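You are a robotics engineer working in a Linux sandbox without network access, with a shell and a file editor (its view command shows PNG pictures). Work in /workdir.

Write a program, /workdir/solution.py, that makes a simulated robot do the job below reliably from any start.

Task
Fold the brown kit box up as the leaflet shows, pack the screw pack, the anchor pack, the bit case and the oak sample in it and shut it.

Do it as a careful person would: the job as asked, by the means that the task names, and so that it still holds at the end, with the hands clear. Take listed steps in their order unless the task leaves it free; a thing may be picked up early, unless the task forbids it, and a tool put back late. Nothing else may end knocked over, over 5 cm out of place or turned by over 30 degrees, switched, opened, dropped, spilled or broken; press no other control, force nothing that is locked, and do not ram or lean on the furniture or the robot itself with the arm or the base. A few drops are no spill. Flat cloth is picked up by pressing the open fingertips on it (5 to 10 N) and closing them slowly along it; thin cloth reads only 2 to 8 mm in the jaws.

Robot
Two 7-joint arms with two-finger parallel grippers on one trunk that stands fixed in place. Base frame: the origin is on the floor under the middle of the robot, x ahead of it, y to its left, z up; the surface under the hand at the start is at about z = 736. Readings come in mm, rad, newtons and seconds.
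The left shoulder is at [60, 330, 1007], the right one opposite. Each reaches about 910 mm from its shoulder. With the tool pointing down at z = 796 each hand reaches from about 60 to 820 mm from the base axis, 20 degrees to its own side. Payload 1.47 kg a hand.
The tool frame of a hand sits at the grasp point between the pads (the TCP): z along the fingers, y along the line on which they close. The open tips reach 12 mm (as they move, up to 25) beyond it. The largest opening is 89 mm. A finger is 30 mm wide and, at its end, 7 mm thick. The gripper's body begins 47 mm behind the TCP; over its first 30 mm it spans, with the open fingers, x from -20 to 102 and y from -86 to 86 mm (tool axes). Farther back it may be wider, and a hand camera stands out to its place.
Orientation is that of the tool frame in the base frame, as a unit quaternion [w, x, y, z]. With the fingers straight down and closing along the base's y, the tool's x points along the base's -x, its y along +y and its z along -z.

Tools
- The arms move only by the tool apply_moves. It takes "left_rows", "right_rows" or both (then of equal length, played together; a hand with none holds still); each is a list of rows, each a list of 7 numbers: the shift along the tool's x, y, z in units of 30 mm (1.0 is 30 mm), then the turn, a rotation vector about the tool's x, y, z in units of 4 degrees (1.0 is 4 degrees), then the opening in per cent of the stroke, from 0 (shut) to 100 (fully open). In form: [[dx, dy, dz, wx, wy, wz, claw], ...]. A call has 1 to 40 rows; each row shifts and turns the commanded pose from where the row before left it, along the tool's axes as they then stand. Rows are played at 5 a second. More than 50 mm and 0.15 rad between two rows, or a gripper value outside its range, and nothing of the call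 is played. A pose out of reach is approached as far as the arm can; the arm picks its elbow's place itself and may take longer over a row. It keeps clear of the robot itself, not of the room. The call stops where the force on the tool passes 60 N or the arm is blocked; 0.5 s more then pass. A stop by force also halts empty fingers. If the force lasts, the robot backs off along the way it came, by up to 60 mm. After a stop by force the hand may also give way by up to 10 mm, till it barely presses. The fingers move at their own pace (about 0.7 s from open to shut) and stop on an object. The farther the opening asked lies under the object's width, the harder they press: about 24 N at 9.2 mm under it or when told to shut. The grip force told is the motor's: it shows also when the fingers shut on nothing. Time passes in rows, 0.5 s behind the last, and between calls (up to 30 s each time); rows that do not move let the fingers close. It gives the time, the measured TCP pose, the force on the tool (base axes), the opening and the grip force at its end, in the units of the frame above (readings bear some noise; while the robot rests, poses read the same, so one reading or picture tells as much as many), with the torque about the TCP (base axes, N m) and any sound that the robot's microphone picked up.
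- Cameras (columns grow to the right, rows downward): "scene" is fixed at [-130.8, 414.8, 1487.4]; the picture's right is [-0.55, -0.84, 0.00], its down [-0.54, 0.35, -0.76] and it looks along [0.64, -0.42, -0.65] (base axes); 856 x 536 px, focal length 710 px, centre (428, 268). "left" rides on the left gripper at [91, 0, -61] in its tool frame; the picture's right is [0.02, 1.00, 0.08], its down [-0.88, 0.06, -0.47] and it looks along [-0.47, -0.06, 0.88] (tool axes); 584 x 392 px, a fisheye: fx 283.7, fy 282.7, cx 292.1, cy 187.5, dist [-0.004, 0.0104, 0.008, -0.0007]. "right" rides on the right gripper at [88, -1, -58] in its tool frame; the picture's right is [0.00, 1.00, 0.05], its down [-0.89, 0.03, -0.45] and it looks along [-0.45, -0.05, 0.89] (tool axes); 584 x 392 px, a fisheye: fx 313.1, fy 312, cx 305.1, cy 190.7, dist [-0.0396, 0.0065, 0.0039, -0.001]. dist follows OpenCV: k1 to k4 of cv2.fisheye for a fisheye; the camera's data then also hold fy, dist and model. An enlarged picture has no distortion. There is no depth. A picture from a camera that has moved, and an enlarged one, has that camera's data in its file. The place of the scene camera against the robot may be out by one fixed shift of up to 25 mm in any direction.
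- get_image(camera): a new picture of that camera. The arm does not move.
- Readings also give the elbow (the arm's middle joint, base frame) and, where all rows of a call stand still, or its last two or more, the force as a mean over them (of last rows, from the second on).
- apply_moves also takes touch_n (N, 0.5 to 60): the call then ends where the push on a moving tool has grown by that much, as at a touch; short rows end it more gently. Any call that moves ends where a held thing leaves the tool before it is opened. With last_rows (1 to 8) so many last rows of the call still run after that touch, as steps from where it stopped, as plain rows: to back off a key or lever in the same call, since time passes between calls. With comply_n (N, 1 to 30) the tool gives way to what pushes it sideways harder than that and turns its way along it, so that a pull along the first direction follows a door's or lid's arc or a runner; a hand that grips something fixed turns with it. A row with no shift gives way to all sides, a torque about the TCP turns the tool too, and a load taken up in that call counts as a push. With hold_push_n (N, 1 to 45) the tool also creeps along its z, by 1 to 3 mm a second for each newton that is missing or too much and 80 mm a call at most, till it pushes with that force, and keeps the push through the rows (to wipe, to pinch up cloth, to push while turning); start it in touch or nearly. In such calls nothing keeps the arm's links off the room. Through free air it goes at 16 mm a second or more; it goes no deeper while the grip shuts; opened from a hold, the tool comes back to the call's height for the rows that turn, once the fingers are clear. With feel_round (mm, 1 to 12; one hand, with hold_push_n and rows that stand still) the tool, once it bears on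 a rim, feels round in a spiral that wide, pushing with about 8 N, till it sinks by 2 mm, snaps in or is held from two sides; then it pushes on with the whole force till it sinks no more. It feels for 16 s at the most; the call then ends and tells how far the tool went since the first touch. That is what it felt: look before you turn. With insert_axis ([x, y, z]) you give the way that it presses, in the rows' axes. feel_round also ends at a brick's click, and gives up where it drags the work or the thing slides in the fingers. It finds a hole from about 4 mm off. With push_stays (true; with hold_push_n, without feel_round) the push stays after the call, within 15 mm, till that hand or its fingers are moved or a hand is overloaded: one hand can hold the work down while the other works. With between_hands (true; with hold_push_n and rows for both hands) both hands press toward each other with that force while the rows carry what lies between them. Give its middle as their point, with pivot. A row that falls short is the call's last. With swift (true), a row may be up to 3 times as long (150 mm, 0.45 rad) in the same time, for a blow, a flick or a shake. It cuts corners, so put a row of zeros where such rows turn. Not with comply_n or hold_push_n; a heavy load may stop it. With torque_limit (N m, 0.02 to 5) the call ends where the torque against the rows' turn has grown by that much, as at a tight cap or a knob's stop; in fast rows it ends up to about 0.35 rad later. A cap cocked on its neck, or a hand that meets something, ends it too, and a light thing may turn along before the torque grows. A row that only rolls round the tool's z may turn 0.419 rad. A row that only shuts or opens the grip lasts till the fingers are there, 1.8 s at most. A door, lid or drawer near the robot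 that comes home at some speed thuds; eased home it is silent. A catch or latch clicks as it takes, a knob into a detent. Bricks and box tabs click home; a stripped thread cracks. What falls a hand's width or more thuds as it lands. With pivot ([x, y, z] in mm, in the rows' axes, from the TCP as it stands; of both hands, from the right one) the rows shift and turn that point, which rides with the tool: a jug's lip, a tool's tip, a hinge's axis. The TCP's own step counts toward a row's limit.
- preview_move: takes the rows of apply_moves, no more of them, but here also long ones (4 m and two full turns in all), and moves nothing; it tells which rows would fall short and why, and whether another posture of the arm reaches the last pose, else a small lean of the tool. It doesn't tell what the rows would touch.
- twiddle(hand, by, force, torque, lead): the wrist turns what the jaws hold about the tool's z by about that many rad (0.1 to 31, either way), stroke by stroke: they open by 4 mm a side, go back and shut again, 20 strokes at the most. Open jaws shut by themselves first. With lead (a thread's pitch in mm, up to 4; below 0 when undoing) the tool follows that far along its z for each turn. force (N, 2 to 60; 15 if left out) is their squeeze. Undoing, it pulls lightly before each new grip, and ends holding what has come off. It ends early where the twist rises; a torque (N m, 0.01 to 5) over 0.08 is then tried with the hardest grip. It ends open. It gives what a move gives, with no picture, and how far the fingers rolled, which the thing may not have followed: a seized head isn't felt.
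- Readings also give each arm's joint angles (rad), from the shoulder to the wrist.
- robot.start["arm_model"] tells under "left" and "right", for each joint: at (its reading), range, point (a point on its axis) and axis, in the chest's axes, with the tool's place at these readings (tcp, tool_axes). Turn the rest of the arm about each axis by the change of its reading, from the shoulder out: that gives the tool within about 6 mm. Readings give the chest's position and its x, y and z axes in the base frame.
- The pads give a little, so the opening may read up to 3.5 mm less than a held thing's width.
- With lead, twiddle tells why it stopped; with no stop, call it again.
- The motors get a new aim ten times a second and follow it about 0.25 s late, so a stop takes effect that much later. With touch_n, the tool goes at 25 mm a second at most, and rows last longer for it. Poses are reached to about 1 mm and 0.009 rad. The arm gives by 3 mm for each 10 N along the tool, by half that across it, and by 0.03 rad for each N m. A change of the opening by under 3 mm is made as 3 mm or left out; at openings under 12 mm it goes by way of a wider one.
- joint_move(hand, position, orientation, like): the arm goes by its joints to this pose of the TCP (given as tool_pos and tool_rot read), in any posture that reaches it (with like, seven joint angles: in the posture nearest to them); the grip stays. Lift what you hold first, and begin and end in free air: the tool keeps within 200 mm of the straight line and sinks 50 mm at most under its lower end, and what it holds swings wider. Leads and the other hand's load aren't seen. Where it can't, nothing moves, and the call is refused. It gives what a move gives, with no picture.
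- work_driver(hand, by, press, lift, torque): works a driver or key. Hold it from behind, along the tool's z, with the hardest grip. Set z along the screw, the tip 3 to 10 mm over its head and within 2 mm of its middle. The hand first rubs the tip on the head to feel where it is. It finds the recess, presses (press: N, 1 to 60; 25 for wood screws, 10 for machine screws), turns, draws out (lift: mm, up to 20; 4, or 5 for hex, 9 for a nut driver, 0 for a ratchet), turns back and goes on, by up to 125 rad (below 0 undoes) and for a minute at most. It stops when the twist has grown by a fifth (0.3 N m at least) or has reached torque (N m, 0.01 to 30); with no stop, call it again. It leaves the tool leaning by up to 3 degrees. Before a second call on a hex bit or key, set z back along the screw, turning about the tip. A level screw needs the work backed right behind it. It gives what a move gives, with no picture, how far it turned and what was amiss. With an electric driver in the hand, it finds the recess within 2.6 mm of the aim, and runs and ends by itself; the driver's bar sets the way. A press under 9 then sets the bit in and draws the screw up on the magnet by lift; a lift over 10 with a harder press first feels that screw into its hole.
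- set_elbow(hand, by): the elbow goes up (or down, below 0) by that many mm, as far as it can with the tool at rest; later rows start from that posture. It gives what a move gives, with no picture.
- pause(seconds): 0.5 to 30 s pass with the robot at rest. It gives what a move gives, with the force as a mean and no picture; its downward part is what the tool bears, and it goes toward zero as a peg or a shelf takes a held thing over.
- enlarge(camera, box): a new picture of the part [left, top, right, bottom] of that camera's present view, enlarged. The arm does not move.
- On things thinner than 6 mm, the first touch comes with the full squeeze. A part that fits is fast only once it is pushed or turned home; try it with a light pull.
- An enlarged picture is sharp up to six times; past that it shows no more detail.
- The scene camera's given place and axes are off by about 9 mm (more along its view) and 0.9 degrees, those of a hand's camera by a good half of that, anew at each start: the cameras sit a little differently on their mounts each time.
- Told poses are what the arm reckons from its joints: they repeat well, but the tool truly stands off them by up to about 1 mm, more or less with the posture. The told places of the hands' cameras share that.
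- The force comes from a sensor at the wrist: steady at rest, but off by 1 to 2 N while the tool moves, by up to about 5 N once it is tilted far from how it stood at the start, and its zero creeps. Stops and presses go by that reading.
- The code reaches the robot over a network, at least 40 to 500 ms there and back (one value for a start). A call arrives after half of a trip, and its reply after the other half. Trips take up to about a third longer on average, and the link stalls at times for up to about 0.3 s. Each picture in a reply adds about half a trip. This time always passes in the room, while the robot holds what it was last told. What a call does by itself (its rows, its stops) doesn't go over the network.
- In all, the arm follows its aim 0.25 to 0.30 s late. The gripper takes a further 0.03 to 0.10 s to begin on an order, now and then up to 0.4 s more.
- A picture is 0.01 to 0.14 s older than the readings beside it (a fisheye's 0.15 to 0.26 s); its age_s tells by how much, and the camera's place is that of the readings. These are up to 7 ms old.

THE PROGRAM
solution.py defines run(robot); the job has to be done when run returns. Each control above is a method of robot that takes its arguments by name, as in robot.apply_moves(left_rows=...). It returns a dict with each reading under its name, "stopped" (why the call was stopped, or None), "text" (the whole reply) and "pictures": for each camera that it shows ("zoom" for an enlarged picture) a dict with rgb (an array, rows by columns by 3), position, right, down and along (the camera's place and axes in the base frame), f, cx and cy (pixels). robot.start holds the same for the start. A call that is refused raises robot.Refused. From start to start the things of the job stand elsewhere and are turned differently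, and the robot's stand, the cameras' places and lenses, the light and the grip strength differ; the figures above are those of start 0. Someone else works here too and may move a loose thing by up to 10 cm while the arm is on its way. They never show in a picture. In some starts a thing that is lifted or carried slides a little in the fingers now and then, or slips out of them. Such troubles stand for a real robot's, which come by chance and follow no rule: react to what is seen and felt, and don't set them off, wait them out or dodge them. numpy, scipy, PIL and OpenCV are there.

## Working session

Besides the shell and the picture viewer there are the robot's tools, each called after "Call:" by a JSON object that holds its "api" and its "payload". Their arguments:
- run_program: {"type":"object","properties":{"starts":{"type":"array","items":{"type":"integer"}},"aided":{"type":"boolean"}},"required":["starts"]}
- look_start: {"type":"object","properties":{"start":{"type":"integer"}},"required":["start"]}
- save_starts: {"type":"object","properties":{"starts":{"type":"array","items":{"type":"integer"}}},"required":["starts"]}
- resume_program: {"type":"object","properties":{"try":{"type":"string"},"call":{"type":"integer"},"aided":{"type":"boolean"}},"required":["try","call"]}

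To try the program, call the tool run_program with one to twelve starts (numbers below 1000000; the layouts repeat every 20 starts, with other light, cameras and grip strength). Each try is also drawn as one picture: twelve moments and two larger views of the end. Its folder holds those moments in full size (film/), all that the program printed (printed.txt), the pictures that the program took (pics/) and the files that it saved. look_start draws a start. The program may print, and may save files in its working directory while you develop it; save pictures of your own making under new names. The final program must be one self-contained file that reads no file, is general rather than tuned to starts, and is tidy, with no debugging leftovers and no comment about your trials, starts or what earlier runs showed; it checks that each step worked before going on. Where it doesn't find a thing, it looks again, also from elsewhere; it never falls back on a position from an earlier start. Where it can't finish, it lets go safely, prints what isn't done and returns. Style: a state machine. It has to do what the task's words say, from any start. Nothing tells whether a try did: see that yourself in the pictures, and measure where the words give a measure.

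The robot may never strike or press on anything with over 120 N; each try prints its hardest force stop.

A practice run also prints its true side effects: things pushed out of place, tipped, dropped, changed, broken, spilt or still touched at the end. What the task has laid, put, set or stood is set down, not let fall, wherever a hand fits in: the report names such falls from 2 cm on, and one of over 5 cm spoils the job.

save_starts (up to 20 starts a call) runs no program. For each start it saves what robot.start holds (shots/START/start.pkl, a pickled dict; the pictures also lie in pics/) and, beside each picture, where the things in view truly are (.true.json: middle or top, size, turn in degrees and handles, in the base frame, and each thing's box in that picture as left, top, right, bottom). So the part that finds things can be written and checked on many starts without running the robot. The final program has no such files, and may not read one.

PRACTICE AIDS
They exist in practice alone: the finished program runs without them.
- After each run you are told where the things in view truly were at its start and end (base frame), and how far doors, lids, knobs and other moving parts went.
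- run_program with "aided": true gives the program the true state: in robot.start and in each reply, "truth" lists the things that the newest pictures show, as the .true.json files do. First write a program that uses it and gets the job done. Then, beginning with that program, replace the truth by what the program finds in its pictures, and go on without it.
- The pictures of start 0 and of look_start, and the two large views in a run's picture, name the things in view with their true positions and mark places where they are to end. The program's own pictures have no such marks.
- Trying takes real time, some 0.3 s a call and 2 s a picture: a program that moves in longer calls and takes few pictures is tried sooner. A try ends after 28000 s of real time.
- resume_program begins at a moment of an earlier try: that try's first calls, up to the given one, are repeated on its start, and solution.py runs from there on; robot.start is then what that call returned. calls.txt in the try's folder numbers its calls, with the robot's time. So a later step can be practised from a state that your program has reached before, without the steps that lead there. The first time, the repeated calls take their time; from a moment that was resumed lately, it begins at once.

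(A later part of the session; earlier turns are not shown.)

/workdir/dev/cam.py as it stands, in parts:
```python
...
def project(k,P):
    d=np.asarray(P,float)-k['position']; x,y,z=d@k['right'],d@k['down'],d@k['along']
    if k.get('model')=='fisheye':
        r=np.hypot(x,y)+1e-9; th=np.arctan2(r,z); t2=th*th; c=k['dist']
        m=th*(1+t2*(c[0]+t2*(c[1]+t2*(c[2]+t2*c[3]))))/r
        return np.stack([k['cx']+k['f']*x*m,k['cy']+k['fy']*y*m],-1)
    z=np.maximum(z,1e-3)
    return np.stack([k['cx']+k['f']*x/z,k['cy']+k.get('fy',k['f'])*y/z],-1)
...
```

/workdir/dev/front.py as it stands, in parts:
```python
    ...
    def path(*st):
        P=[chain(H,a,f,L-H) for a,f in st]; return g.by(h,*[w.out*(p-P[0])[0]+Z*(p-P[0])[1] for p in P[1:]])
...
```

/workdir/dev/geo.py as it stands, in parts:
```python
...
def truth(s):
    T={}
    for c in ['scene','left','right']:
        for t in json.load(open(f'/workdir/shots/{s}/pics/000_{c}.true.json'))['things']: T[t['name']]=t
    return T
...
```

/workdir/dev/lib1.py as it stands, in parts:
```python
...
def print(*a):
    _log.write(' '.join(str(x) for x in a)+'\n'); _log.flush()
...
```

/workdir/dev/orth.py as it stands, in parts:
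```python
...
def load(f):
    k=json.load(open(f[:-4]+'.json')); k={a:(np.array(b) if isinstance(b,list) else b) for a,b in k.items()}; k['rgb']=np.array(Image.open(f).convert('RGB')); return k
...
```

```bash
cd /workdir && cat dev/front.py dev/back.py dev/shut.py dev/fold.py; for f in dev/e[1-8].py; do echo "## $f"; cat $f; done; cat dev/cam.py dev/geo.py dev/orth.py dev/mont.py
```

```text
def chain(H,a,f,r):
    # outward distance and height of the point r from the top crease; front wall at a, inner wall folded by f
    return np.array([H*cd(a)+r*cd(a+f),H*sd(a)+r*sd(a+f)])
def precrease(g,h,H,fmax=160):
    D=g.D; L=2*H+2
    w=Wall(g,h,(0,-D/2),(0,-1),L,(-1,0),100,6)
    def path(*st):
        P=[chain(H,a,f,L-H) for a,f in st]; return g.by(h,*[w.out*(p-P[0])[0]+Z*(p-P[0])[1] for p in P[1:]])
    g.go(h,w.cor(L+6,80),w.cor(L+6,8),step=40)
    g.go(h,w.cor(L+6,-5),step=2,touch_n=3); w.rep('table'); ax=g.axis(h,-w.out)
    g.go(h,*g.by(h,-w.out*3-Z*.5,-w.out*6-Z),*still(6),hold_push_n=11,insert_axis=ax); w.rep('load'); x0=w.x()
    g.go(h,*path((0,0),(.5,1),(2,3),(4,6),(7,10),(11,15),(15,20),(19,25),(22,30),(24,35)),*still(5),step=20); w.rep('arc')
    g.go(h,w.cor(x0+16,60),w.cor(x0+16,8),step=25); g.go(h,w.cor(x0+5,2)); w.rep('back')
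    g.go(h,*still(7),hold_push_n=6,insert_axis=ax); w.rep('load2')
    g.go(h,*path((4,4),(7,10),(11,17),(14,25),(16,35),(17,45),(17,57),(17,70)),step=20); w.rep('arc2')
    def at(a,f,r): p=chain(H,a,f,r); return w.cor(p[0]+1.5*sd(a+f),p[1]+1.5-1.5*cd(a+f))
    g.go(h,at(3,88,38),step=8); w.rep('slid')
    g.go(h,at(8,105,38),at(18,115,38),at(27,120,38),*still(8),step=10); w.rep('creased')
    g.go(h,at(18,100,38),at(10,70,38),w.cor(H+45,40),w.cor(H+45,20,20),w.cor(H+10,3,40),step=15); w.rep('rest')
def roll(g,h,H,B):
    w=Wall(g,h,(0,-g.D/2),(0,-1),H+3,(-1,0),100,40)
    g.go(h,w.cor(H-3,3),w.cor(H-9,6),w.at(20,H-10),step=5); w.rep('under')
    g.go(h,*[w.at(a,37,l) for a,l in ((35,40),(50,45),(65,52),(78,56),(87,56))],step=10); w.rep('up')
    g.zoom(g.w([0,-60,0]),150); g.pic(h)
    for k,(l,c,z,y) in enumerate(((56,48,38,4),(42,46,38,4),(28,44,38,4),(14,41,38,3),(3,38,36,2),(0,33,28,1),(0,27,20,0),(0,20,15,0),(0,13,12,0),(0,8,12,0))):
        w.c=c; g.go(h,w.cor(y,z,l),step=6,turn=4); w.rep(f'{l,c,z}')
        if k in (3,6,9): g.pic(B); g.zoom(g.w([0,-60,0]),150)
        if np.linalg.norm(g.f(h))>25: g.pic(B); g.zoom(g.w([0,-60,0]),150); return
    g.go(h,(None,None,40)); g.go(h,*g.by(h,[0,0,80])); w.rep('end'); g.pic(B); g.zoom(g.w([0,-60,0]),150)
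def fork(w,H,a,f,r1=12,r2=35):
    def un(t): return np.array([-cd(t),sd(t)]),np.array([-sd(t),-cd(t)])
    u1,n1=un(a); u2,_=un(a+min(f,90)); u3,n3=un(a+f)
    P1=[0,1.5]+(H-r1)*u1+1.5*n1; P2=[0,1.5]+H*u1+6*u2+(r2-6)*u3+1.5*n3; d=P2-P1
    w.c=np.linalg.norm(d)/.888
    return w.cor(-P1[0],P1[1],np.degrees(np.arctan2(d[1],d[0])))
X=np.array([1.,0,0]); Y=np.array([0,1.,0])
def tpc(g,p,R,c):
    R=g.B@R; return (g.w(p)-R[:,2]*reach(c*.888),R,c)
def grip_front(g,H):
    h=g.F; R=ori((-1,0)); y=-g.D/2+3.3
    g.go(h,tpc(g,[0,y,H+40],R,45),tpc(g,[0,y,14],R,45),step=25); g.go(h,tpc(g,[0,y,14],R,18)); g.go(h,(None,None,0)); g.rep(h,'grip front')
def tilt(g,a):
    e=np.array([0,-g.D/2-1.5,0]); Q=rot(X,a)
    g.go(g.F,g.tp(e+Q@[0,4.8,15],Q@ori((-1,0))),turn=4); g.rep(g.F,f'tilt {a}')
def backwall(g,H):
    h=g.Bk; D=g.D; L=H+D-10+40
    def at(r,a,l=56): return g.tp([0,D/2+r*cd(a)+4*sd(a),1.5+r*sd(a)-4*cd(a)],ori((-1,0),(0,l)),0)
    g.go(h,*g.by(h,[0,10,30],[0,60,120]),step=30)
    g.go(h,g.tp([0,D/2+L+30,120],ori((-1,0),(0,56)),0),g.tp([0,D/2+L+30,45],ori((-1,0),(0,56)),0),step=40,turn=8)
    tilt(g,20); g.pic(h); g.zoom(g.w([0,100,50]),250)
    g.go(h,at(L-50,15)); g.rep(h,'under')
    tilt(g,0)
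    g.go(h,*[at(r,a) for r,a in ((L-50,25),(L-52,35),(L-55,45),(L-60,55))]); g.rep(h,'raised'); g.pic(h); g.zoom(g.w([0,100,50]),250)
    g.go(h,*[at(r,a) for r,a in ((L-100,60),(80,66),(42,72),(42,82))]); g.rep(h,'slid')
    g.go(h,at(42,92),*still(10)); g.rep(h,'up'); g.pic(h); g.zoom(g.w([0,100,50]),250)
    g.go(h,*[at(r,a) for r,a in ((42,75),(80,68),(L-100,62),(L-40,58),(L-35,35),(L+40,35))]); g.rep(h,'free'); g.pic(h); g.zoom(g.w([0,100,50]),250)
class Lid:
    def __init__(s,g,H,b,l):
        s.g=g; s.o=np.array([0,g.D/2+H*cd(b),1.5+H*sd(b)]); s.a=b+l; s.S=np.array([0,cd(s.a),sd(s.a)]); s.N=np.array([0,-sd(s.a),cd(s.a)]); s.L=g.D-10
    def jaw(s,d,c): return tpc(s.g,s.o+s.S*d,ori((-1,0),(0,90-s.a)),c)
FING=np.array([[x,y*(4.5+z*.06),-z] for x in(-15,15) for y in(-1,1) for z in np.arange(0,44,.5)])
def touching(g,o,u,n,R,r,length):
    # closed fingers behind the plate through o along u, advancing along n; nearest tip corner r from the hinge
    P=FING@R.T; a=P@u; b=P@n; tip=FING[:,2]==0
    k=np.flatnonzero(tip)[np.argmax(b[tip])]; da=r-a[k]
    return g.tp(o+u*da-n*(b[a+da<length].max()+1.5),R,0)
def wing(g,lid,s):
    h=g.F; o=lid.o+lid.S*88+X*s*(g.W/2-4.5)
    def at(t,r,out,own,off=0):
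        u=s*X*cd(t)+lid.N*sd(t); n=-s*X*sd(t)+lid.N*cd(t)
        return touching(g,o-n*off,u,n,ori((0,-1),(s*out,-own)),r,40 if r<40 else 999)
    up=lambda w,z:(w[0]+Z*z,*w[1:]); sx=lambda w,x:(w[0]+g.B@X*s*x,*w[1:])
    R=ori((0,-1),(s*14,-22)); e=o+s*X*40-lid.N*24-lid.S*8
    g.go(h,g.tp([s*(g.W/2+55),40,125],R,0),g.tp(e+s*X*20,R,0),step=40); g.rep(h,'wing beside')
    ax=g.axis(h,-s*X)
    g.go(h,g.tp(e+s*X*8,R,0),*still(7),hold_push_n=3,insert_axis=ax); g.rep(h,'wing touch'); g.zoom(g.w([0,100,80]),200)
    for t0,t1 in ((0,20),(20,40),(40,60)):
        g.go(h,*g.by(h,*[40*(s*X*(cd(t)-cd(t0))+lid.N*(sd(t)-sd(t0))) for t in ((t0+t1)/2,t1)]),step=12); g.rep(h,f'w{t1}')
    g.go(h,at(80,28,12,22),at(100,30,6,22),at(120,30,0,24),step=12); g.rep(h,'w120')
    g.go(h,at(140,30,0,28),at(158,30,0,30),at(175,30,0,30),*still(8),step=12); g.rep(h,'w175'); g.zoom(g.w([0,100,80]),200)
    g.go(h,at(150,30,0,30),at(120,30,0,24),at(90,30,0,18),at(70,60,0,18)); g.rep(h,'wfree')
    g.go(h,g.tp([s*120,20,135],ori((0,-1),(0,-20)),0),step=40)
def slide(g,xy,yaw):
    p,R=g.pose(g.F); l=g.loc(p); Rl=g.B.T@R
    g.O=np.array([*xy,g.O[2]]); g.B=rot(Z,yaw); g.go(g.F,(g.w(l),g.B@Rl),turn=5); g.rep(g.F,'slid')
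def flap(g,H):
    h=g.Bk
    def at(b,l,f,c,d=6):
        lid=Lid(g,H,b,l); a=lid.a+f
        return tpc(g,lid.o+lid.S*lid.L+d*np.array([0,cd(a),sd(a)]),ori((-1,0),(0,90-a)),c)
    g.go(h,(None,None,15)); g.go(h,at(47,10,0,15)); g.go(h,(None,None,0)); g.rep(h,'flap pinched')
    for st in ((44,8,25),(40,7,50),(36,6,70),(33,5,88)):
        g.go(h,at(*st,0),step=8); g.rep(h,f'flap {st}')
    g.zoom(g.w([0,100,80]),200)
    g.go(h,at(38,7,65,0),at(42,8,42,0),step=8); g.go(h,(None,None,30)); g.go(h,at(42,8,42,30,70)); g.rep(h,'flap free')
def lidpt(g,H,b,l,f,s,off=1.5):
    # outer face of the lid (s<=L) or flap (s>L)
    lid=Lid(g,H,b,l)
    if s<=lid.L: return lid.o+lid.S*s-lid.N*off
    a=lid.a+f; return lid.o+lid.S*lid.L+(s-lid.L)*np.array([0,cd(a),sd(a)])-off*np.array([0,-sd(a),cd(a)])
def bfork(g,H,l,r1=7,r2=66):
    P1=np.array([0,g.D/2+1.5,1.5+H-r1]); d=lidpt(g,H,90,l,0,r2)-P1
    return g.pad(P1,ori((-1,0),(0,np.degrees(np.arctan2(d[2],-d[1])))),np.linalg.norm(d)/.888,Y)
def shut(g,H):
    F,B,D=g.F,g.Bk,g.D; L=D-10; look=lambda:g.zoom(g.w([0,20,60]),150)
    RF=ori((-1,0),(0,-56))
    g.go(F,g.tp([0,-D/2-40,90],RF,0),g.tp([0,-D/2-20,35],RF,0),g.tp([0,-D/2-5,35],RF,0),step=30,turn=8); g.rep(F,'backstop')
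    RB=ori((-1,0),(0,52))
    def push(b,l,c,off=1.5): return g.pad(lidpt(g,H,b,l,0,66,off),RB,c,-Y)
    g.go(B,g.tp([0,D/2+230,200],ori((-1,0),(0,30)),0),g.tp([0,D/2+210,60],RB,0),step=40,turn=8); g.rep(B,'behind')
    g.go(B,g.tp([0,D/2+110,60],RB,0),push(41,8,0,8),push(60,15,20,7)); g.rep(B,'60'); 
    g.go(B,push(78,30,50,5)); g.pic(F); g.rep(B,'78'); look()
    g.go(B,push(88,45,70,3)); g.rep(B,'88')
    g.go(B,bfork(g,H,55),step=8); g.pic(); g.rep(B,'fork55'); look()
    R=ori((-1,0),(0,-45))
    def ft(l,f,r,off=0): return g.tp(lidpt(g,H,90,l,f,L+r,1.5+off+5*abs(sd(l+f-135))),R,0)
    g.go(F,g.tp([0,-D/2-45,40],RF,0),g.tp([0,-D/2-45,165],R,0),ft(55,43,28,20),step=30); g.rep(F,'above')
    for l,f,r in ((55,43,28),(55,60,28),(56,80,28),(58,100,26),(60,112,23)):
        g.go(F,ft(l,f,r),step=8); g.rep(F,f'{l,f}')
    look()
    for l,f,r in ((67,112,21),(74,110,20),(80,104,20)):
        g.sync(F); g.sync(B); both(g,*[{F:[ft(l,f,r)],B:[bfork(g,H,l)]}[h] for h in('left','right')],step=6,turn=3); g.rep(F,f'{l,f}'); g.rep(B)
    look()
    g.go(F,*g.by(F,[0,-25,5])); g.rep(F,'off')
    for l in (85,90,92): g.go(B,bfork(g,H,l),step=4); g.rep(B,f'{l}')
    g.go(B,*g.by(B,[0,5,5],[0,40,100])); g.take(g.robot.pause(seconds=5)); g.pic(); g.rep(B,'free'); look(); g.pic(F); g.pic(B)
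still=lambda n:[(None,)]*n
def side(g,h,s,y,H,cam=(0,1)):
    W=g.W
    def cor(x,z,L): return pad(g,[s*(W/2+x),y,z],ori(cam,(s*L,0)),100,[s,0,0])
    def at(a,r): return cor(r*cd(a)+1.5*sd(a),1.5+r*sd(a)-1.5*cd(a),12)
    g.go(h,cor(H+6,70,5),cor(H+6,8,5),step=40); g.go(h,cor(H+6,-3,5),step=2,touch_n=3); g.rep(h,'table')
    kw=dict(hold_push_n=11,insert_axis=axis(g,h,[-s,0,0]))
    g.go(h,(g.cmd[h][0]-Z*0.3,),*still(9),**kw); g.rep(h,'load')
    e=g.cmd[h][0]
    g.go(h,*[(e+s*g.B[:,0]*(H*cd(a)-H)+Z*H*sd(a),) for a in (4,9,15,21,28,35,42)],step=10,**kw); g.rep(h,f'arc')
    g.go(h,(g.cmd[h][0]+s*g.B[:,0]*28,)); g.sync(h); g.rep(h,'off')
    g.go(h,cor(H+8,5,12),cor(H-4,5,12),*[at(a,r) for a,r in ((15,H-8),(25,H-10))],*[at(a,H-11) for a in range(40,131,15)],at(140,H-11),*still(20),step=12); g.rep(h,'over')
    g.go(h,at(110,H-10),at(80,H-10),cor(35,H-5,12),cor(35,75,12)); g.rep(h,'free')
def ear(g,h,s,e,H,amax=135,cam=(0,1),lean=10):
    W,D=g.W,g.D; R=ori(cam,(0,e*lean))
    def at(a,r=36,z=22):
        c=np.array([s*(W/2+2),e*(D/2-3)]); u=np.array([-s*sd(a),e*cd(a)]); n=np.array([s*cd(a),e*sd(a)])
        p=c+r*u+n*(1.5+7*abs(n[0])+15*abs(n[1]))
        return g.tp([*p,z],R,0)
    g.go(h,at(-40,40,75),at(-40,40),step=40); 
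    for aa in ((-20,0,20,40),(60,75,90),(105,120),(amax,)):
        g.go(h,*[at(a) for a in aa],*still(2),step=15); g.rep(h,f'ear{aa[-1]}')
    g.go(h,*still(15),at(110),at(85),at(60),at(60,36,80)); g.rep(h,'free')
## dev/e1.py
def run(robot):
    g=Rig(robot)
    O,B=g.boxframe(); print(O,g.T['box'])
    D=frame(-Z,[-1,0,0])
    t=time.time()
    r=g.go('left',([450,150,900],D,0)); print(r['text'],r.keys(),list(r['pictures']),len(r.get('truth') or []),time.time()-t)
    g.zoom([450,150,930],90)
    g.go('left',(None,frame(-Z,[0,1,0]))); print(g.pose('left'),g.r['left_joint angles'])
    g.zoom([450,150,930],90)
    g.go('left',(None,D,100),(None,),(None,),(None,))
    g.zoom([450,150,930],90)
    g.go('left',(None,D,0))
    g.go('left',([600,330,O[2]+45],D,0))
    r=g.go('left',([600,330,O[2]+10],),step=2,touch_n=2); print(r['text'])
    r=g.go('left',(None,),(None,),(None,)); print(g.pose('left')[0],g.force('left'))
    for i in range(3):
        r=g.go('left',(g.cmd['left'][0]-Z,),(None,),(None,)); print(g.cmd['left'][0],g.pose('left')[0],g.force('left'))
    r=g.go('left',(g.cmd['left'][0]+Z*30,)); print(g.cmd['left'][0],g.pose('left')[0],g.force('left'))
    print(robot.preview_move(left_rows=[[-30,0,0,0,0,0,0]]))
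## dev/e2.py
def run(robot):
    g=Exp(robot); g.setup(); F,B=g.F,g.Bk; W,D=g.W,g.D
    print({n:(g.loc(t['centre'])[:2].round().tolist(),g.loc(t['pivot'])[:2].round().tolist()) for n,t in g.T.items() if 'pivot' in t})
    g.go(F,(None,None,0)); g.go(B,(None,None,0))
    RB=ori((0,1),(-8,25)); RF=ori((0,-1),(3,0))
    g.jump(F,[W/2+60,-30,150],RF)
    g.jump(B,[-10,40,150],RB)
    g.go(B,g.tp([-10,40,25],RB)); g.go(B,g.tp([-10,40,0],RB),step=3,touch_n=3); g.rep(B,'touch')
    g.go(B,g.tp(g.tip(B,1)-Z*6,RB),step=2); g.rep(B,'hold')
    print(g.r['right_joint angles'])
    g.go(F,g.tp([W/2+60,-20,12],RF)); g.go(F,g.tp([W/2+60,-20,-5],RF),step=2,touch_n=2); g.rep(F,'table')
    z0=g.tip(F)[2]
    g.pic(F); g.zoom(g.w([W/2,0,20]),130)
    g.go(F,g.tp([W/2+60,-20,z0+0.5],RF)); g.go(F,g.tp([W/2+45,-20,z0+0.5],RF),step=1,touch_n=2); g.rep(F,'edge')
    e=g.tip(F,1); H=g.tip(F)[0]-7-W/2; print('H',H,e)
    def arc(a,dr): return g.tp(e+np.array([(H-dr)*np.cos(np.radians(a))-H,0,(H-dr)*np.sin(np.radians(a))]),RF)
    for a in (0,5,10,20,30,40,50):
        g.go(F,arc(a,1.0),step=3); g.rep(F,f'arc{a}')
    g.zoom(g.w([W/2,0,20]),130)
    def at(a,h): return g.tp([W/2+7+1.5/np.sin(np.radians(a))+h/np.tan(np.radians(a)),-20,h+1.5],RF)
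    for a in (70,90,110,130):
        g.go(F,at(a,28),step=5); g.rep(F,f'push{a}')
        g.go(F,at(a-10,28),step=5); g.rep(F,f'  -10')
        g.go(F,g.tp([W/2+60,-20,30],RF),step=10); g.rep(F,f'free')
    g.take(robot.pause(seconds=20)); g.rep(F,'later')
    g.zoom(g.w([W/2,0,20]),130); g.pic(F); g.pic(B)
## dev/e3.py
def run(robot):
    g=Exp(robot); g.setup(); F,B=g.F,g.Bk; W,D=g.W,g.D
    H=49.5
    RF=ori((0,-1),(0,-25)); RB=ori((0,1),(0,25))
    hold(g,F,[0,-40],RF,80,30); g.O,g.B=g.boxframe()
    side(g,B,-1,35,H)
    g.go(B,g.tp([-W/2,120,100],ori((0,1))),g.tp([W/2,120,100],ori((0,1))),step=40)
    g.O,g.B=g.boxframe()
    side(g,B,1,35,H); g.zoom(g.w([0,0,0]),150)
    g.O,g.B=g.boxframe()
    ear(g,B,1,1,H,160)
    ear(g,B,-1,1,H,160); g.zoom(g.w([0,0,0]),150)
    g.sync(F); g.go(F,(g.cmd[F][0]+Z*90,)); g.sync(F)
    hold(g,B,[0,25],RB,50,25); g.O,g.B=g.boxframe()
    ear(g,F,1,-1,H,160,(0,-1))
    ear(g,F,-1,-1,H,160,(0,-1)); g.zoom(g.w([0,0,0]),150)
## dev/e4.py
def run(robot):
    g=G(robot); g.setup(); F,B=g.F,g.Bk; W,D=g.W,g.D
    H=49.5
    RF=ori((0,-1),(0,-25)); RB=ori((0,1),(0,35))
    side(g,B,-1,35,H)
    g.go(B,g.tp([-W/2,120,100],ori((0,1))),g.tp([W/2,120,100],ori((0,1))),step=40)
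    side(g,B,1,35,H)
    ear(g,B,1,1,H,160)
    ear(g,B,-1,1,H,160)
    g.go(F,*g.by(F,[0,0,30],[0,-60,100]))
    hold(g,B,[0,45],RB,60,30); g.frame()
    ear(g,F,1,-1,H,160,(0,-1))
    ear(g,F,-1,-1,H,160,(0,-1)); g.zoom(g.w([0,0,0]),150)
## dev/e5.py
def run(robot):
    g=G(robot); g.pic(); g.setup(); F,B=g.F,g.Bk; W,D=g.W,g.D
    H=49.5; L=2*H+3; out=[0,-1,0]; h=F
    w=Wall(g,h,(0,-D/2),(0,-1),L,(-1,0),50,8)
    x0=w.pry((0,1,3,6,10,15,20,26,32,38,43),10); ax=g.axis(h,[0,1,0])
    g.go(h,*still(7),hold_push_n=5,insert_axis=ax); w.rep('load2')
    g.go(h,*w.arc((10,16,22,28,34,41,48,55,62)),step=20); w.rep('arc2')
    for a in (75,88,95): g.go(h,w.at(a,L-14),step=10); w.rep(f'up{a}')
    g.zoom(g.w([0,-60,0]),150)
    def roll(a,r=38): return w.cor(-r*sd(a),H+r*cd(a))
    for a in (30,50,70,90,110): g.go(h,roll(a),step=10); w.rep(f'roll{a}')
    g.zoom(g.w([0,-60,0]),150); g.pic(F); g.pic(B)
## dev/e6.py
def run(robot):
    g=G(robot); g.pic(); g.setup(); F,B=g.F,g.Bk; W,D=g.W,g.D
    H=49.5; h=F; L=2*H+3
    def rep(t): print(t,g.padat(h,w.out)[[1,2]],g.f(h)[[1,2]],g.r[h+'_gripper_width'],[g.T[n]['now'] for n in ('front wall','wall top','inner wall') if n in g.T])
    first=True
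    for lean,c in ((10,100),(8,100),(6,50),(4,100)):
        w=Wall(g,h,(0,-D/2),(0,-1),L,(-1,0),c,lean)
        x=L+5
        if first: g.go(h,w.cor(x,80),step=40); first=False; g.pic(h)
        g.go(h,w.cor(x,6),step=40); g.go(h,w.cor(x,-5),step=2,touch_n=3); rep(f'LEAN {lean} {c} table')
        ax=g.axis(h,-w.out)
        g.go(h,*g.by(h,-w.out*3-Z*.5,-w.out*6-Z*.5),*still(6),hold_push_n=11,insert_axis=ax); rep('load')
        for k in range(5): g.go(h,*g.by(h,Z*(1+k))); rep(' up')
        g.go(h,*g.by(h,w.out*14)); rep(' free')
## dev/e7.py
def run(robot):
    g=G(robot); g.pic(); g.setup(); F,B=g.F,g.Bk; W,D=g.W,g.D; g.O[2]=740
    H=49.5
    g.go(F,(None,None,55)); g.go(F,*g.by(F,[0,0,80]))
    shut(g,H)
## dev/e8.py
import pickle
def run(robot):
    g=G(robot); st=robot.start
    g.K={h:Kin(st['arm_model'][h],g.r['chest position'],g.r['chest axes']) for h in('left','right')}
    g.O=np.array([0,0,740.]); g.B=np.eye(3); V=[]
    def shot(h):
        r=g.pic(h); V.append((h,r['pictures'][h],g.pose(h) if h!='scene' else None))
    for h,s in (('left',1),('right',-1)): g.jump(h,[450,50+s*230,270],ori((0,s)))
    both(g,[(None,None,0)]+still(3),[(None,None,0)])
    for h in('left','right','scene'): shot(h)
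    both(g,*[[g.tp([480,50+s*170,200],ori((1,0)),0),(None,)] for s in(1,-1)],step=40,turn=8)
    for h in('left','right'): shot(h)
    both(g,*[[g.tp([480,50+s*130,130],ori((0,s),(0,s*10)),0),(None,)] for s in(1,-1)],step=40,turn=8)
    for h in('left','right'): shot(h)
    pickle.dump((V,g.T),open('views.pkl','wb'))
import cv2
def project(k,P):
    d=np.asarray(P,float)-k['position']; x,y,z=d@k['right'],d@k['down'],d@k['along']
    if k.get('model')=='fisheye':
        r=np.hypot(x,y)+1e-9; th=np.arctan2(r,z); t2=th*th; c=k['dist']
        m=th*(1+t2*(c[0]+t2*(c[1]+t2*(c[2]+t2*c[3]))))/r
        return np.stack([k['cx']+k['f']*x*m,k['cy']+k['fy']*y*m],-1)
    z=np.maximum(z,1e-3)
    return np.stack([k['cx']+k['f']*x/z,k['cy']+k.get('fy',k['f'])*y/z],-1)
def ortho(k,O,U,V,nu,nv):
    P=np.asarray(O)+np.arange(nu)[None,:,None]*np.asarray(U)+np.arange(nv)[:,None,None]*np.asarray(V)
    uv=project(k,P).astype(np.float32)
    return cv2.remap(k['rgb'],uv[...,0],uv[...,1],cv2.INTER_LINEAR)
import json,pickle,numpy as np
def truth(s):
    T={}
    for c in ['scene','left','right']:
        for t in json.load(open(f'/workdir/shots/{s}/pics/000_{c}.true.json'))['things']: T[t['name']]=t
    return T
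if __name__=='__main__':
  names=set()
  for s in range(20): names|=set(truth(s))
  print(names)
  for s in range(20):
    T=truth(s); b=T['brown kit box']; a=np.radians(b['yaw']); R=np.array([[np.cos(a),np.sin(a)],[-np.sin(a),np.cos(a)]])
    f=lambda p:np.round(R@(np.array(p[:2])-b['centre'][:2])).astype(int).tolist()
    if s in (0,3,4,5,6,12,13,16):
        print(s,b['size'],'; '.join(f"{n[14:]} c{f(t['centre'])} p{f(t['pivot'])}" for n,t in sorted(T.items()) if 'pivot' in t))
  print(truth(16)['leaflet'])
import sys,json,numpy as np
exec(open('/workdir/dev/cam.py').read())
from PIL import Image
sys.path.insert(0,'/workdir/dev')
from geo import truth
def load(f):
    k=json.load(open(f[:-4]+'.json')); k={a:(np.array(b) if isinstance(b,list) else b) for a,b in k.items()}; k['rgb']=np.array(Image.open(f).convert('RGB')); return k
if __name__=='__main__':
    f,s=sys.argv[1],int(sys.argv[2]); k=load(f); print({a:b for a,b in k.items() if a!='rgb'})
    T=truth(s); b=T['brown kit box']; a=np.radians(b['yaw']); X=np.array([np.cos(a),np.sin(a),0]); Y=np.array([-X[1],X[0],0]); O=np.array([*b['centre'][:2],b['foot_top_z'][1]])
    q=3; im=ortho(k,O-190*X-220*Y,Y/q,X/q,600*q,380*q).copy()
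    for y in range(-220,380,20): cv2.line(im,((y+220)*q,0),((y+220)*q,380*q),(255,255,255) if y%100==0 else (120,120,120),1); cv2.putText(im,str(y),((y+220)*q,12),0,.4,(255,0,0))
    for x in range(-180,190,20): cv2.line(im,(0,(x+190)*q),(600*q,(x+190)*q),(255,255,255) if x%100==0 else (120,120,120),1); cv2.putText(im,str(x),(0,(x+190)*q),0,.4,(255,0,0))
    Image.fromarray(im).save('/workdir/dev/v.png')
    print(b)
    for n,t in sorted(T.items()):
        if 'pivot' in t: print(n,[[round((np.array(p)-O)@v,1) for v in (X,Y)] for p in (t['centre'],t['pivot'],*t.get('handles',[]))])
import sys
from PIL import Image, ImageDraw
out,cols,w,*fs=sys.argv[1:]; cols=int(cols); w=int(w)
ims=[Image.open(f).convert('RGB') for f in fs]
h=max(int(i.height*w/i.width) for i in ims)
M=Image.new('RGB',(cols*w,h*((len(ims)+cols-1)//cols)))
for k,i in enumerate(ims):
    j=i.resize((w,int(i.height*w/i.width)),Image.LANCZOS); ImageDraw.Draw(j).text((3,3),fs[k].split('/')[-1][:-4],fill=(255,0,0)); M.paste(j,((k%cols)*w,(k//cols)*h))
M.save(out)
```

```bash
cd /workdir && ls runs/043_start0 runs/043_start0/pics; python3 dev/mont.py dev/v.png 3 560 runs/043_start0/pics/*.png
```

```text
runs/043_start0:
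calls.txt
film
film.png
log.txt
pics
printed.txt
solution.py
views.pkl

runs/043_start0/pics:
000_left.json
000_left.png
000_right.json
000_right.png
000_scene.json
000_scene.png
005_left.json
005_left.png
006_right.json
006_right.png
007_scene.json
007_scene.png
009_left.json
009_left.png
010_right.json
010_right.png
013_left.json
013_left.png
014_right.json
014_right.png
```

View /workdir/dev/v.png

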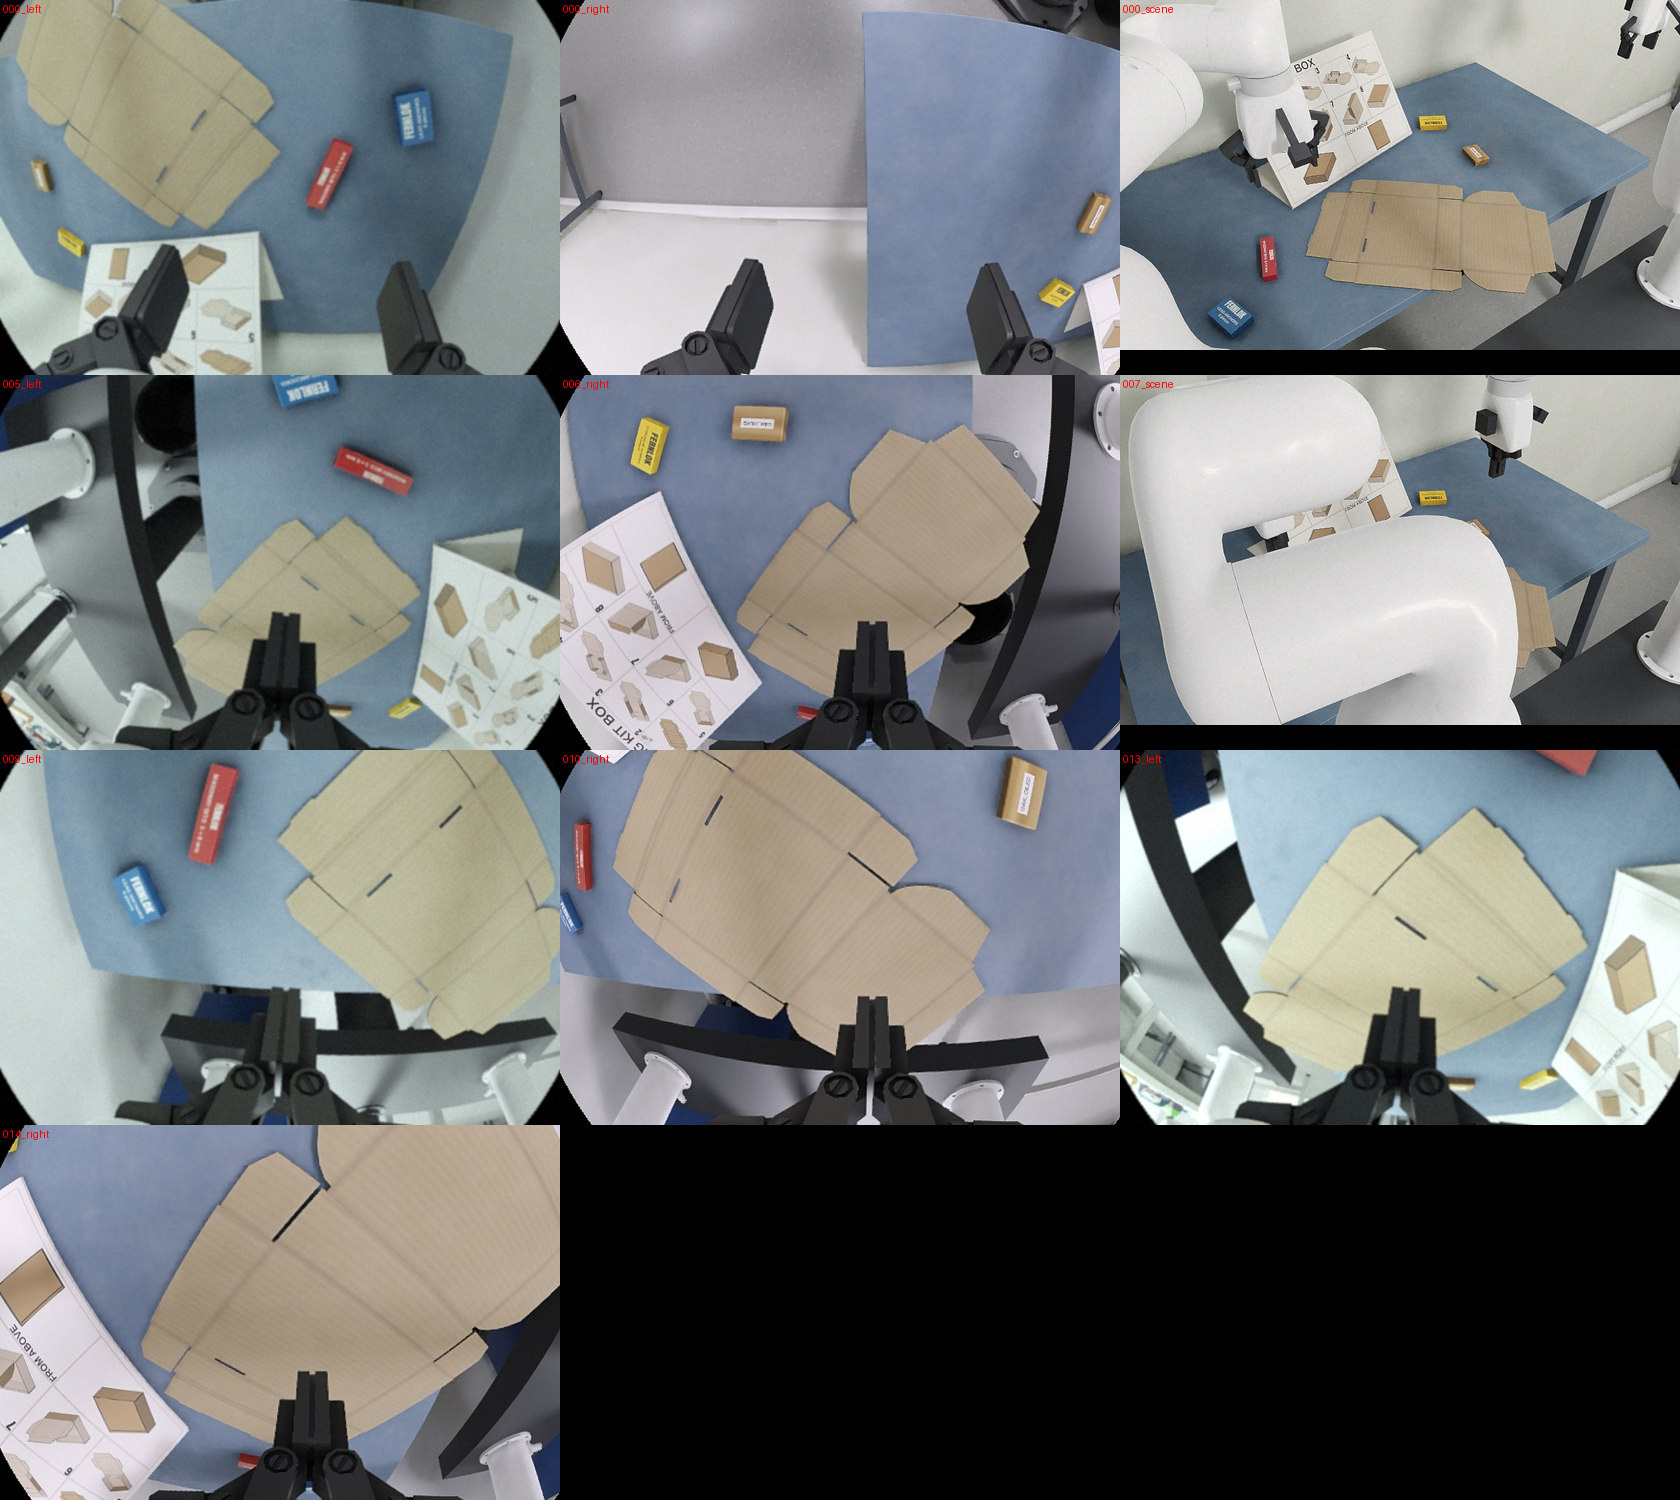

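```bash
cd /workdir && cat > /tmp/a.py <<'E'
import pickle,numpy as np
np.set_printoptions(precision=1,suppress=True,linewidth=220)
for s in (0,1,2,3,4,5,6,7,28,9):
    V,T=pickle.load(open(f'runs/043_start{s}/views.pkl','rb'))
    b=T['box']; a=np.radians(b['yaw']); R=np.array([[np.cos(a),np.sin(a),0],[-np.sin(a),np.cos(a),0],[0,0,1]]); O=np.array([*b['centre'][:2],b['foot_top_z'][0]])
    f=lambda p:(R@(np.array(p)-O))
    if s==0:
        print(b); print(T['lid']); print(T['oak sample']); print(T['leaflet']); print(list(T))
        print({k:v for k,v in V[0][1].items() if k!='rgb'})
    if s in (0,4,28):
        print(s,b['size'],b['yaw'])
        for n,t in sorted(T.items()):
            if 'pivot' in t: print('  ',n,f(t['centre']),f(t['pivot']),t.get('size'))
E
python3 /tmp/a.py
```

```text
{'name': 'brown kit box', 'centre': [477.0, 32.0, 738.0], 'size': [212.0, 158.0, 3.0], 'yaw': 141.0, 'tilt': 0, 'foot_top_z': [736.0, 739.0]}
{'name': 'brown kit box lid', 'centre': [346.0, -127.0, 738.0], 'moves': 'turns', 'axis': [-0.77, 0.63, 0.0], 'pivot': [393.0, -70.0, 738.0], 'now': -0.0, 'shut_open': [90.0, 0.0]}
{'name': 'oak sample', 'centre': [588.0, -276.0, 745.0], 'size': [70.0, 44.0, 18.0], 'yaw': -9.0, 'tilt': 0, 'foot_top_z': [736.0, 754.0]}Traceback (most recent call last):
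  File "/tmp/a.py", line 8, in <module>
    print(b); print(T['lid']); print(T['oak sample']); print(T['leaflet']); print(list(T))
                                                             ~^^^^^^^^^^^
KeyError: 'leaflet'
```

```bash
cd /workdir && cat > /tmp/b.py <<'E'
import pickle,numpy as np,cv2
from PIL import Image
rows=[]
for s in (0,28,3):
    V,T=pickle.load(open(f'runs/043_start{s}/views.pkl','rb'))
    exec(open('dev/cam.py').read())
    b=T['box']; a=np.radians(b['yaw']); R=np.array([[np.cos(a),np.sin(a),0],[-np.sin(a),np.cos(a),0],[0,0,1]]); O=np.array([*b['centre'][:2],b['foot_top_z'][0]])
    row=[]
    for i,p in ((3,[-110,-130,0]),(4,[-120,130,0])):
        k=V[i][1]; k={a:(np.array(b) if isinstance(b,list) else b) for a,b in k.items()}
        u,v=project(k,O+R.T@p).astype(int); u=np.clip(u,50,530); v=np.clip(v,40,350)
        c=k['rgb'][v-40:v+40,u-50:u+50]; f=c.astype(float); ch=(f[...,0]-f[...,2])/(f.sum(-1)+10)
        g=np.clip((ch+.2)/.4*255,0,255).astype(np.uint8)
        row+=[cv2.resize(c,None,fx=4,fy=4,interpolation=cv2.INTER_NEAREST),cv2.resize(np.dstack([g]*3),None,fx=4,fy=4,interpolation=cv2.INTER_NEAREST)]
    rows.append(np.hstack(row))
Image.fromarray(np.vstack(rows)).save('dev/v.png')
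E
python3 /tmp/b.py
```

```text
(no output)
```

View /workdir/dev/v.png

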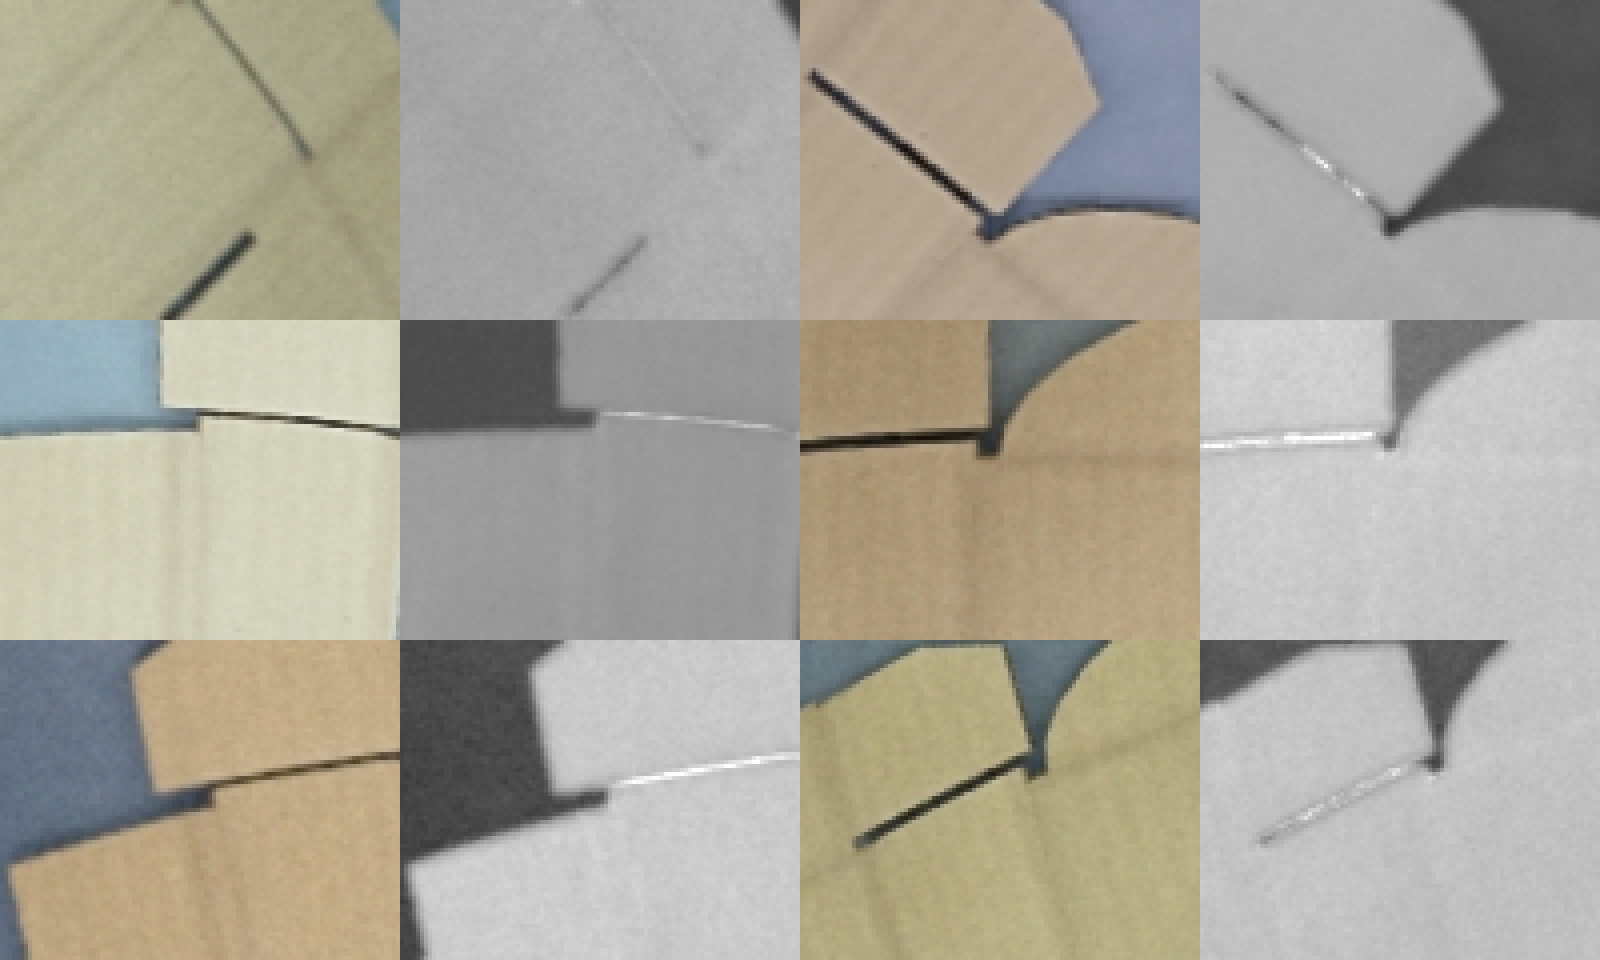

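```bash
cd /workdir && sed -i "s/; print(T\['leaflet'\])//; s/print(b); print(T\['lid'\]); print(T\['oak sample'\]); //" /tmp/a.py && python3 /tmp/a.py; python3 - <<'E'
import sys; sys.path.insert(0,'/workdir/dev')
from geo import truth
import numpy as np
for s in range(20):
    T=truth(s); b=T['brown kit box']
    print(s,[int(x) for x in b['centre'][:2]+b['size'][:2]],int(b['yaw'])%360,int(b['foot_top_z'][0]),' '.join(f"{n[:3]}({t['centre'][0]:.0f},{t['centre'][1]:.0f},{t.get('yaw',0):.0f})" for n,t in sorted(T.items()) if 'kit box' not in n))
E
```

```text
['box', 'screw pack', 'inside', 'anchor pack', 'bit case', 'oak sample', 'right front ear', 'inner wall', 'wall top', 'front wall', 'right side', 'right back ear', 'left front ear', 'back wall', 'left side', 'left lid wing', 'left back ear', 'lid', 'lid flap']
{'position': array([ 449.5,  371.6, 1095.1]), 'right': array([ 1. ,  0. , -0.1]), 'down': array([ 0.1, -0.9,  0.5]), 'along': array([-0.1, -0.5, -0.9]), 'f': 283.7, 'cx': 292.1, 'cy': 187.5, 'fy': 282.7, 'dist': array([-0.,  0.,  0., -0.]), 'model': 'fisheye', 'age_s': 0.226}
0 [212.0, 158.0, 3.0] 141.0
   back wall [  0.5 105.9   2. ] [ 0.5 78.9  2. ] None
   front wall [  -0.5 -105.9    2. ] [ -0.5 -78.9   2. ] None
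   inner wall [  -1.  -165.6    2. ] [  -1.8 -139.2    2. ] None
   left back ear [-132.4  106.4    2. ] [-133.5   75.9    2. ] None
   left front ear [-134.  -104.7    2. ] [-135.1  -74.7    2. ] None
   left lid wing [-121.5  210.4    2. ] [-100.6  206.8    2. ] None
   left side [-133.5    1.2    2. ] [-106.5    1.2    2. ] None
   lid [  1.7 206.    2. ] [  1.1 132.1   2. ] None
   lid flap [  2.  302.7   2. ] [  2.4 279.9   2. ] None
   right back ear [133.2 104.    2. ] [134.3  74.    2. ] None
   right front ear [ 131.7 -107.     2. ] [132.7 -76.5   2. ] None
   right side [132.9  -0.5   2. ] [105.9  -0.5   2. ] None
   wall top [  -0.8 -135.7    2. ] [  -1.1 -132.1    2. ] None
4 [197.0, 149.0, 3.0] 3.0
   back wall [ 1.2 99.1  2. ] [ 0.9 74.1  2. ] None
   front wall [ -0.2 -99.1   2. ] [  0.1 -75.1   2. ] None
   inner wall [  -1.1 -155.2    2. ] [  -0.9 -131.1    2. ] None
   left back ear [-123.    99.6    2. ] [-123.4   71.6    2. ] None
   left front ear [-124.4  -99.6    2. ] [-124.9  -70.6    2. ] None
   left lid wing [-111.8  197.1    2. ] [-93.  194.1   2. ] None
   left side [-123.1    0.4    2. ] [-99.1   0.2   2. ] None
   lid [  1.1 193.2   2. ] [  1.4 123.1   2. ] None
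   lid flap [  1.8 282.3   2. ] [  1.7 262.3   2. ] None
   wall top [  -0.7 -127.1    2. ] [  -0.5 -124.1    2. ] None
28 [214.0, 153.0, 3.0] 180.0
   back wall [  1. 102.   1.] [-0. 77.  1.] None
   front wall [   0. -101.    1.] [  0. -76.   1.] None
   inner wall [   0. -156.    1.] [   0. -132.    1.] None
   left back ear [-131.  101.    1.] [-132.   74.    1.] None
   left front ear [-132. -103.    1.] [-132.  -72.    1.] None
   left lid wing [-121.  201.    1.] [-102.  198.    1.] None
   lid [  1. 198.   1.] [  1. 126.   1.] None
   lid flap [  1. 289.   1.] [  1. 269.   1.] None
   right back ear [132. 101.   1.] [133.  73.   1.] None
   right front ear [ 132. -104.    1.] [133. -73.   1.] None
   right lid wing [122. 201.   1.] [103. 198.   1.] None
   wall top [   0. -129.    1.] [   0. -125.    1.] None
0 [477, 32, 212, 158] 141 736 anc(453,421,-161) bit(550,312,163) oak(588,-276,-9) scr(778,-273,60)
1 [535, 29, 214, 157] 192 735 anc(709,-367,114) bit(467,385,109) oak(549,-371,-49) scr(786,353,152)
2 [498, 156, 218, 165] 193 746 anc(641,471,-150) bit(451,-201,8) oak(553,408,-153) scr(618,-263,-82)
3 [485, 91, 208, 168] 192 746 anc(483,365,-35) bit(580,-437,-143) oak(514,511,24) scr(857,-294,70)
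4 [631, -71, 197, 149] 3 746 anc(503,-345,78) bit(512,363,66) oak(887,219,4) scr(603,-355,-3)
5 [469, -77, 218, 162] 25 741 anc(392,409,-83) bit(636,-404,-64) oak(581,394,-132) scr(498,-368,-87)
6 [442, 105, 222, 146] 156 750 anc(479,351,-14) bit(378,-266,27) oak(591,391,-157) scr(453,-406,65)
7 [412, 17, 202, 158] 186 748 anc(508,-349,48) bit(779,-264,-19) oak(351,278,75) scr(368,461,68)
8 [464, 28, 214, 153] 180 740 anc(544,-363,-73) bit(624,-342,81) oak(663,338,-96) scr(437,307,26)
9 [612, 43, 204, 150] 171 750 anc(488,306,123) bit(734,-392,-176) oak(679,296,-111) scr(568,-360,-109)
10 [510, 31, 222, 144] 175 740 anc(487,-346,99) bit(463,323,-118) oak(744,393,161) scr(511,-420,-160)
11 [419, 63, 200, 150] 161 746 anc(547,476,-121) bit(476,-296,-20) oak(426,338,-11) scr(346,-322,-138)
12 [437, 38, 222, 141] 206 742 anc(322,370,-51) bit(649,-270,107) oak(413,350,-86) scr(438,-348,-27)
13 [493, 67, 195, 169] 186 734 anc(396,-290,-78) bit(557,-358,82) oak(589,476,94) scr(482,463,-119)
14 [507, 134, 212, 154] 207 739 anc(606,598,33) bit(612,-270,109) oak(389,486,-158) scr(526,-232,-161)
15 [496, 125, 209, 157] 191 735 anc(559,606,2) bit(357,-214,88) oak(529,-340,-179) scr(577,429,-114)
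16 [414, 149, 221, 152] 174 750 anc(637,389,37) bit(465,-331,-6) lea(739,119,-78) oak(522,517,113) scr(674,-204,66)
17 [430, 271, 218, 148] 189 732 anc(365,520,-167) bit(411,-159,18) oak(646,513,-22) scr(633,-189,149)
18 [536, 81, 213, 152] 162 749 anc(577,-334,127) bit(733,-324,10) oak(753,338,-70) scr(611,435,98)
19 [410, 166, 205, 165] 169 739 anc(465,-294,-85) bit(363,-195,153) oak(589,560,90) scr(589,433,-69)
```

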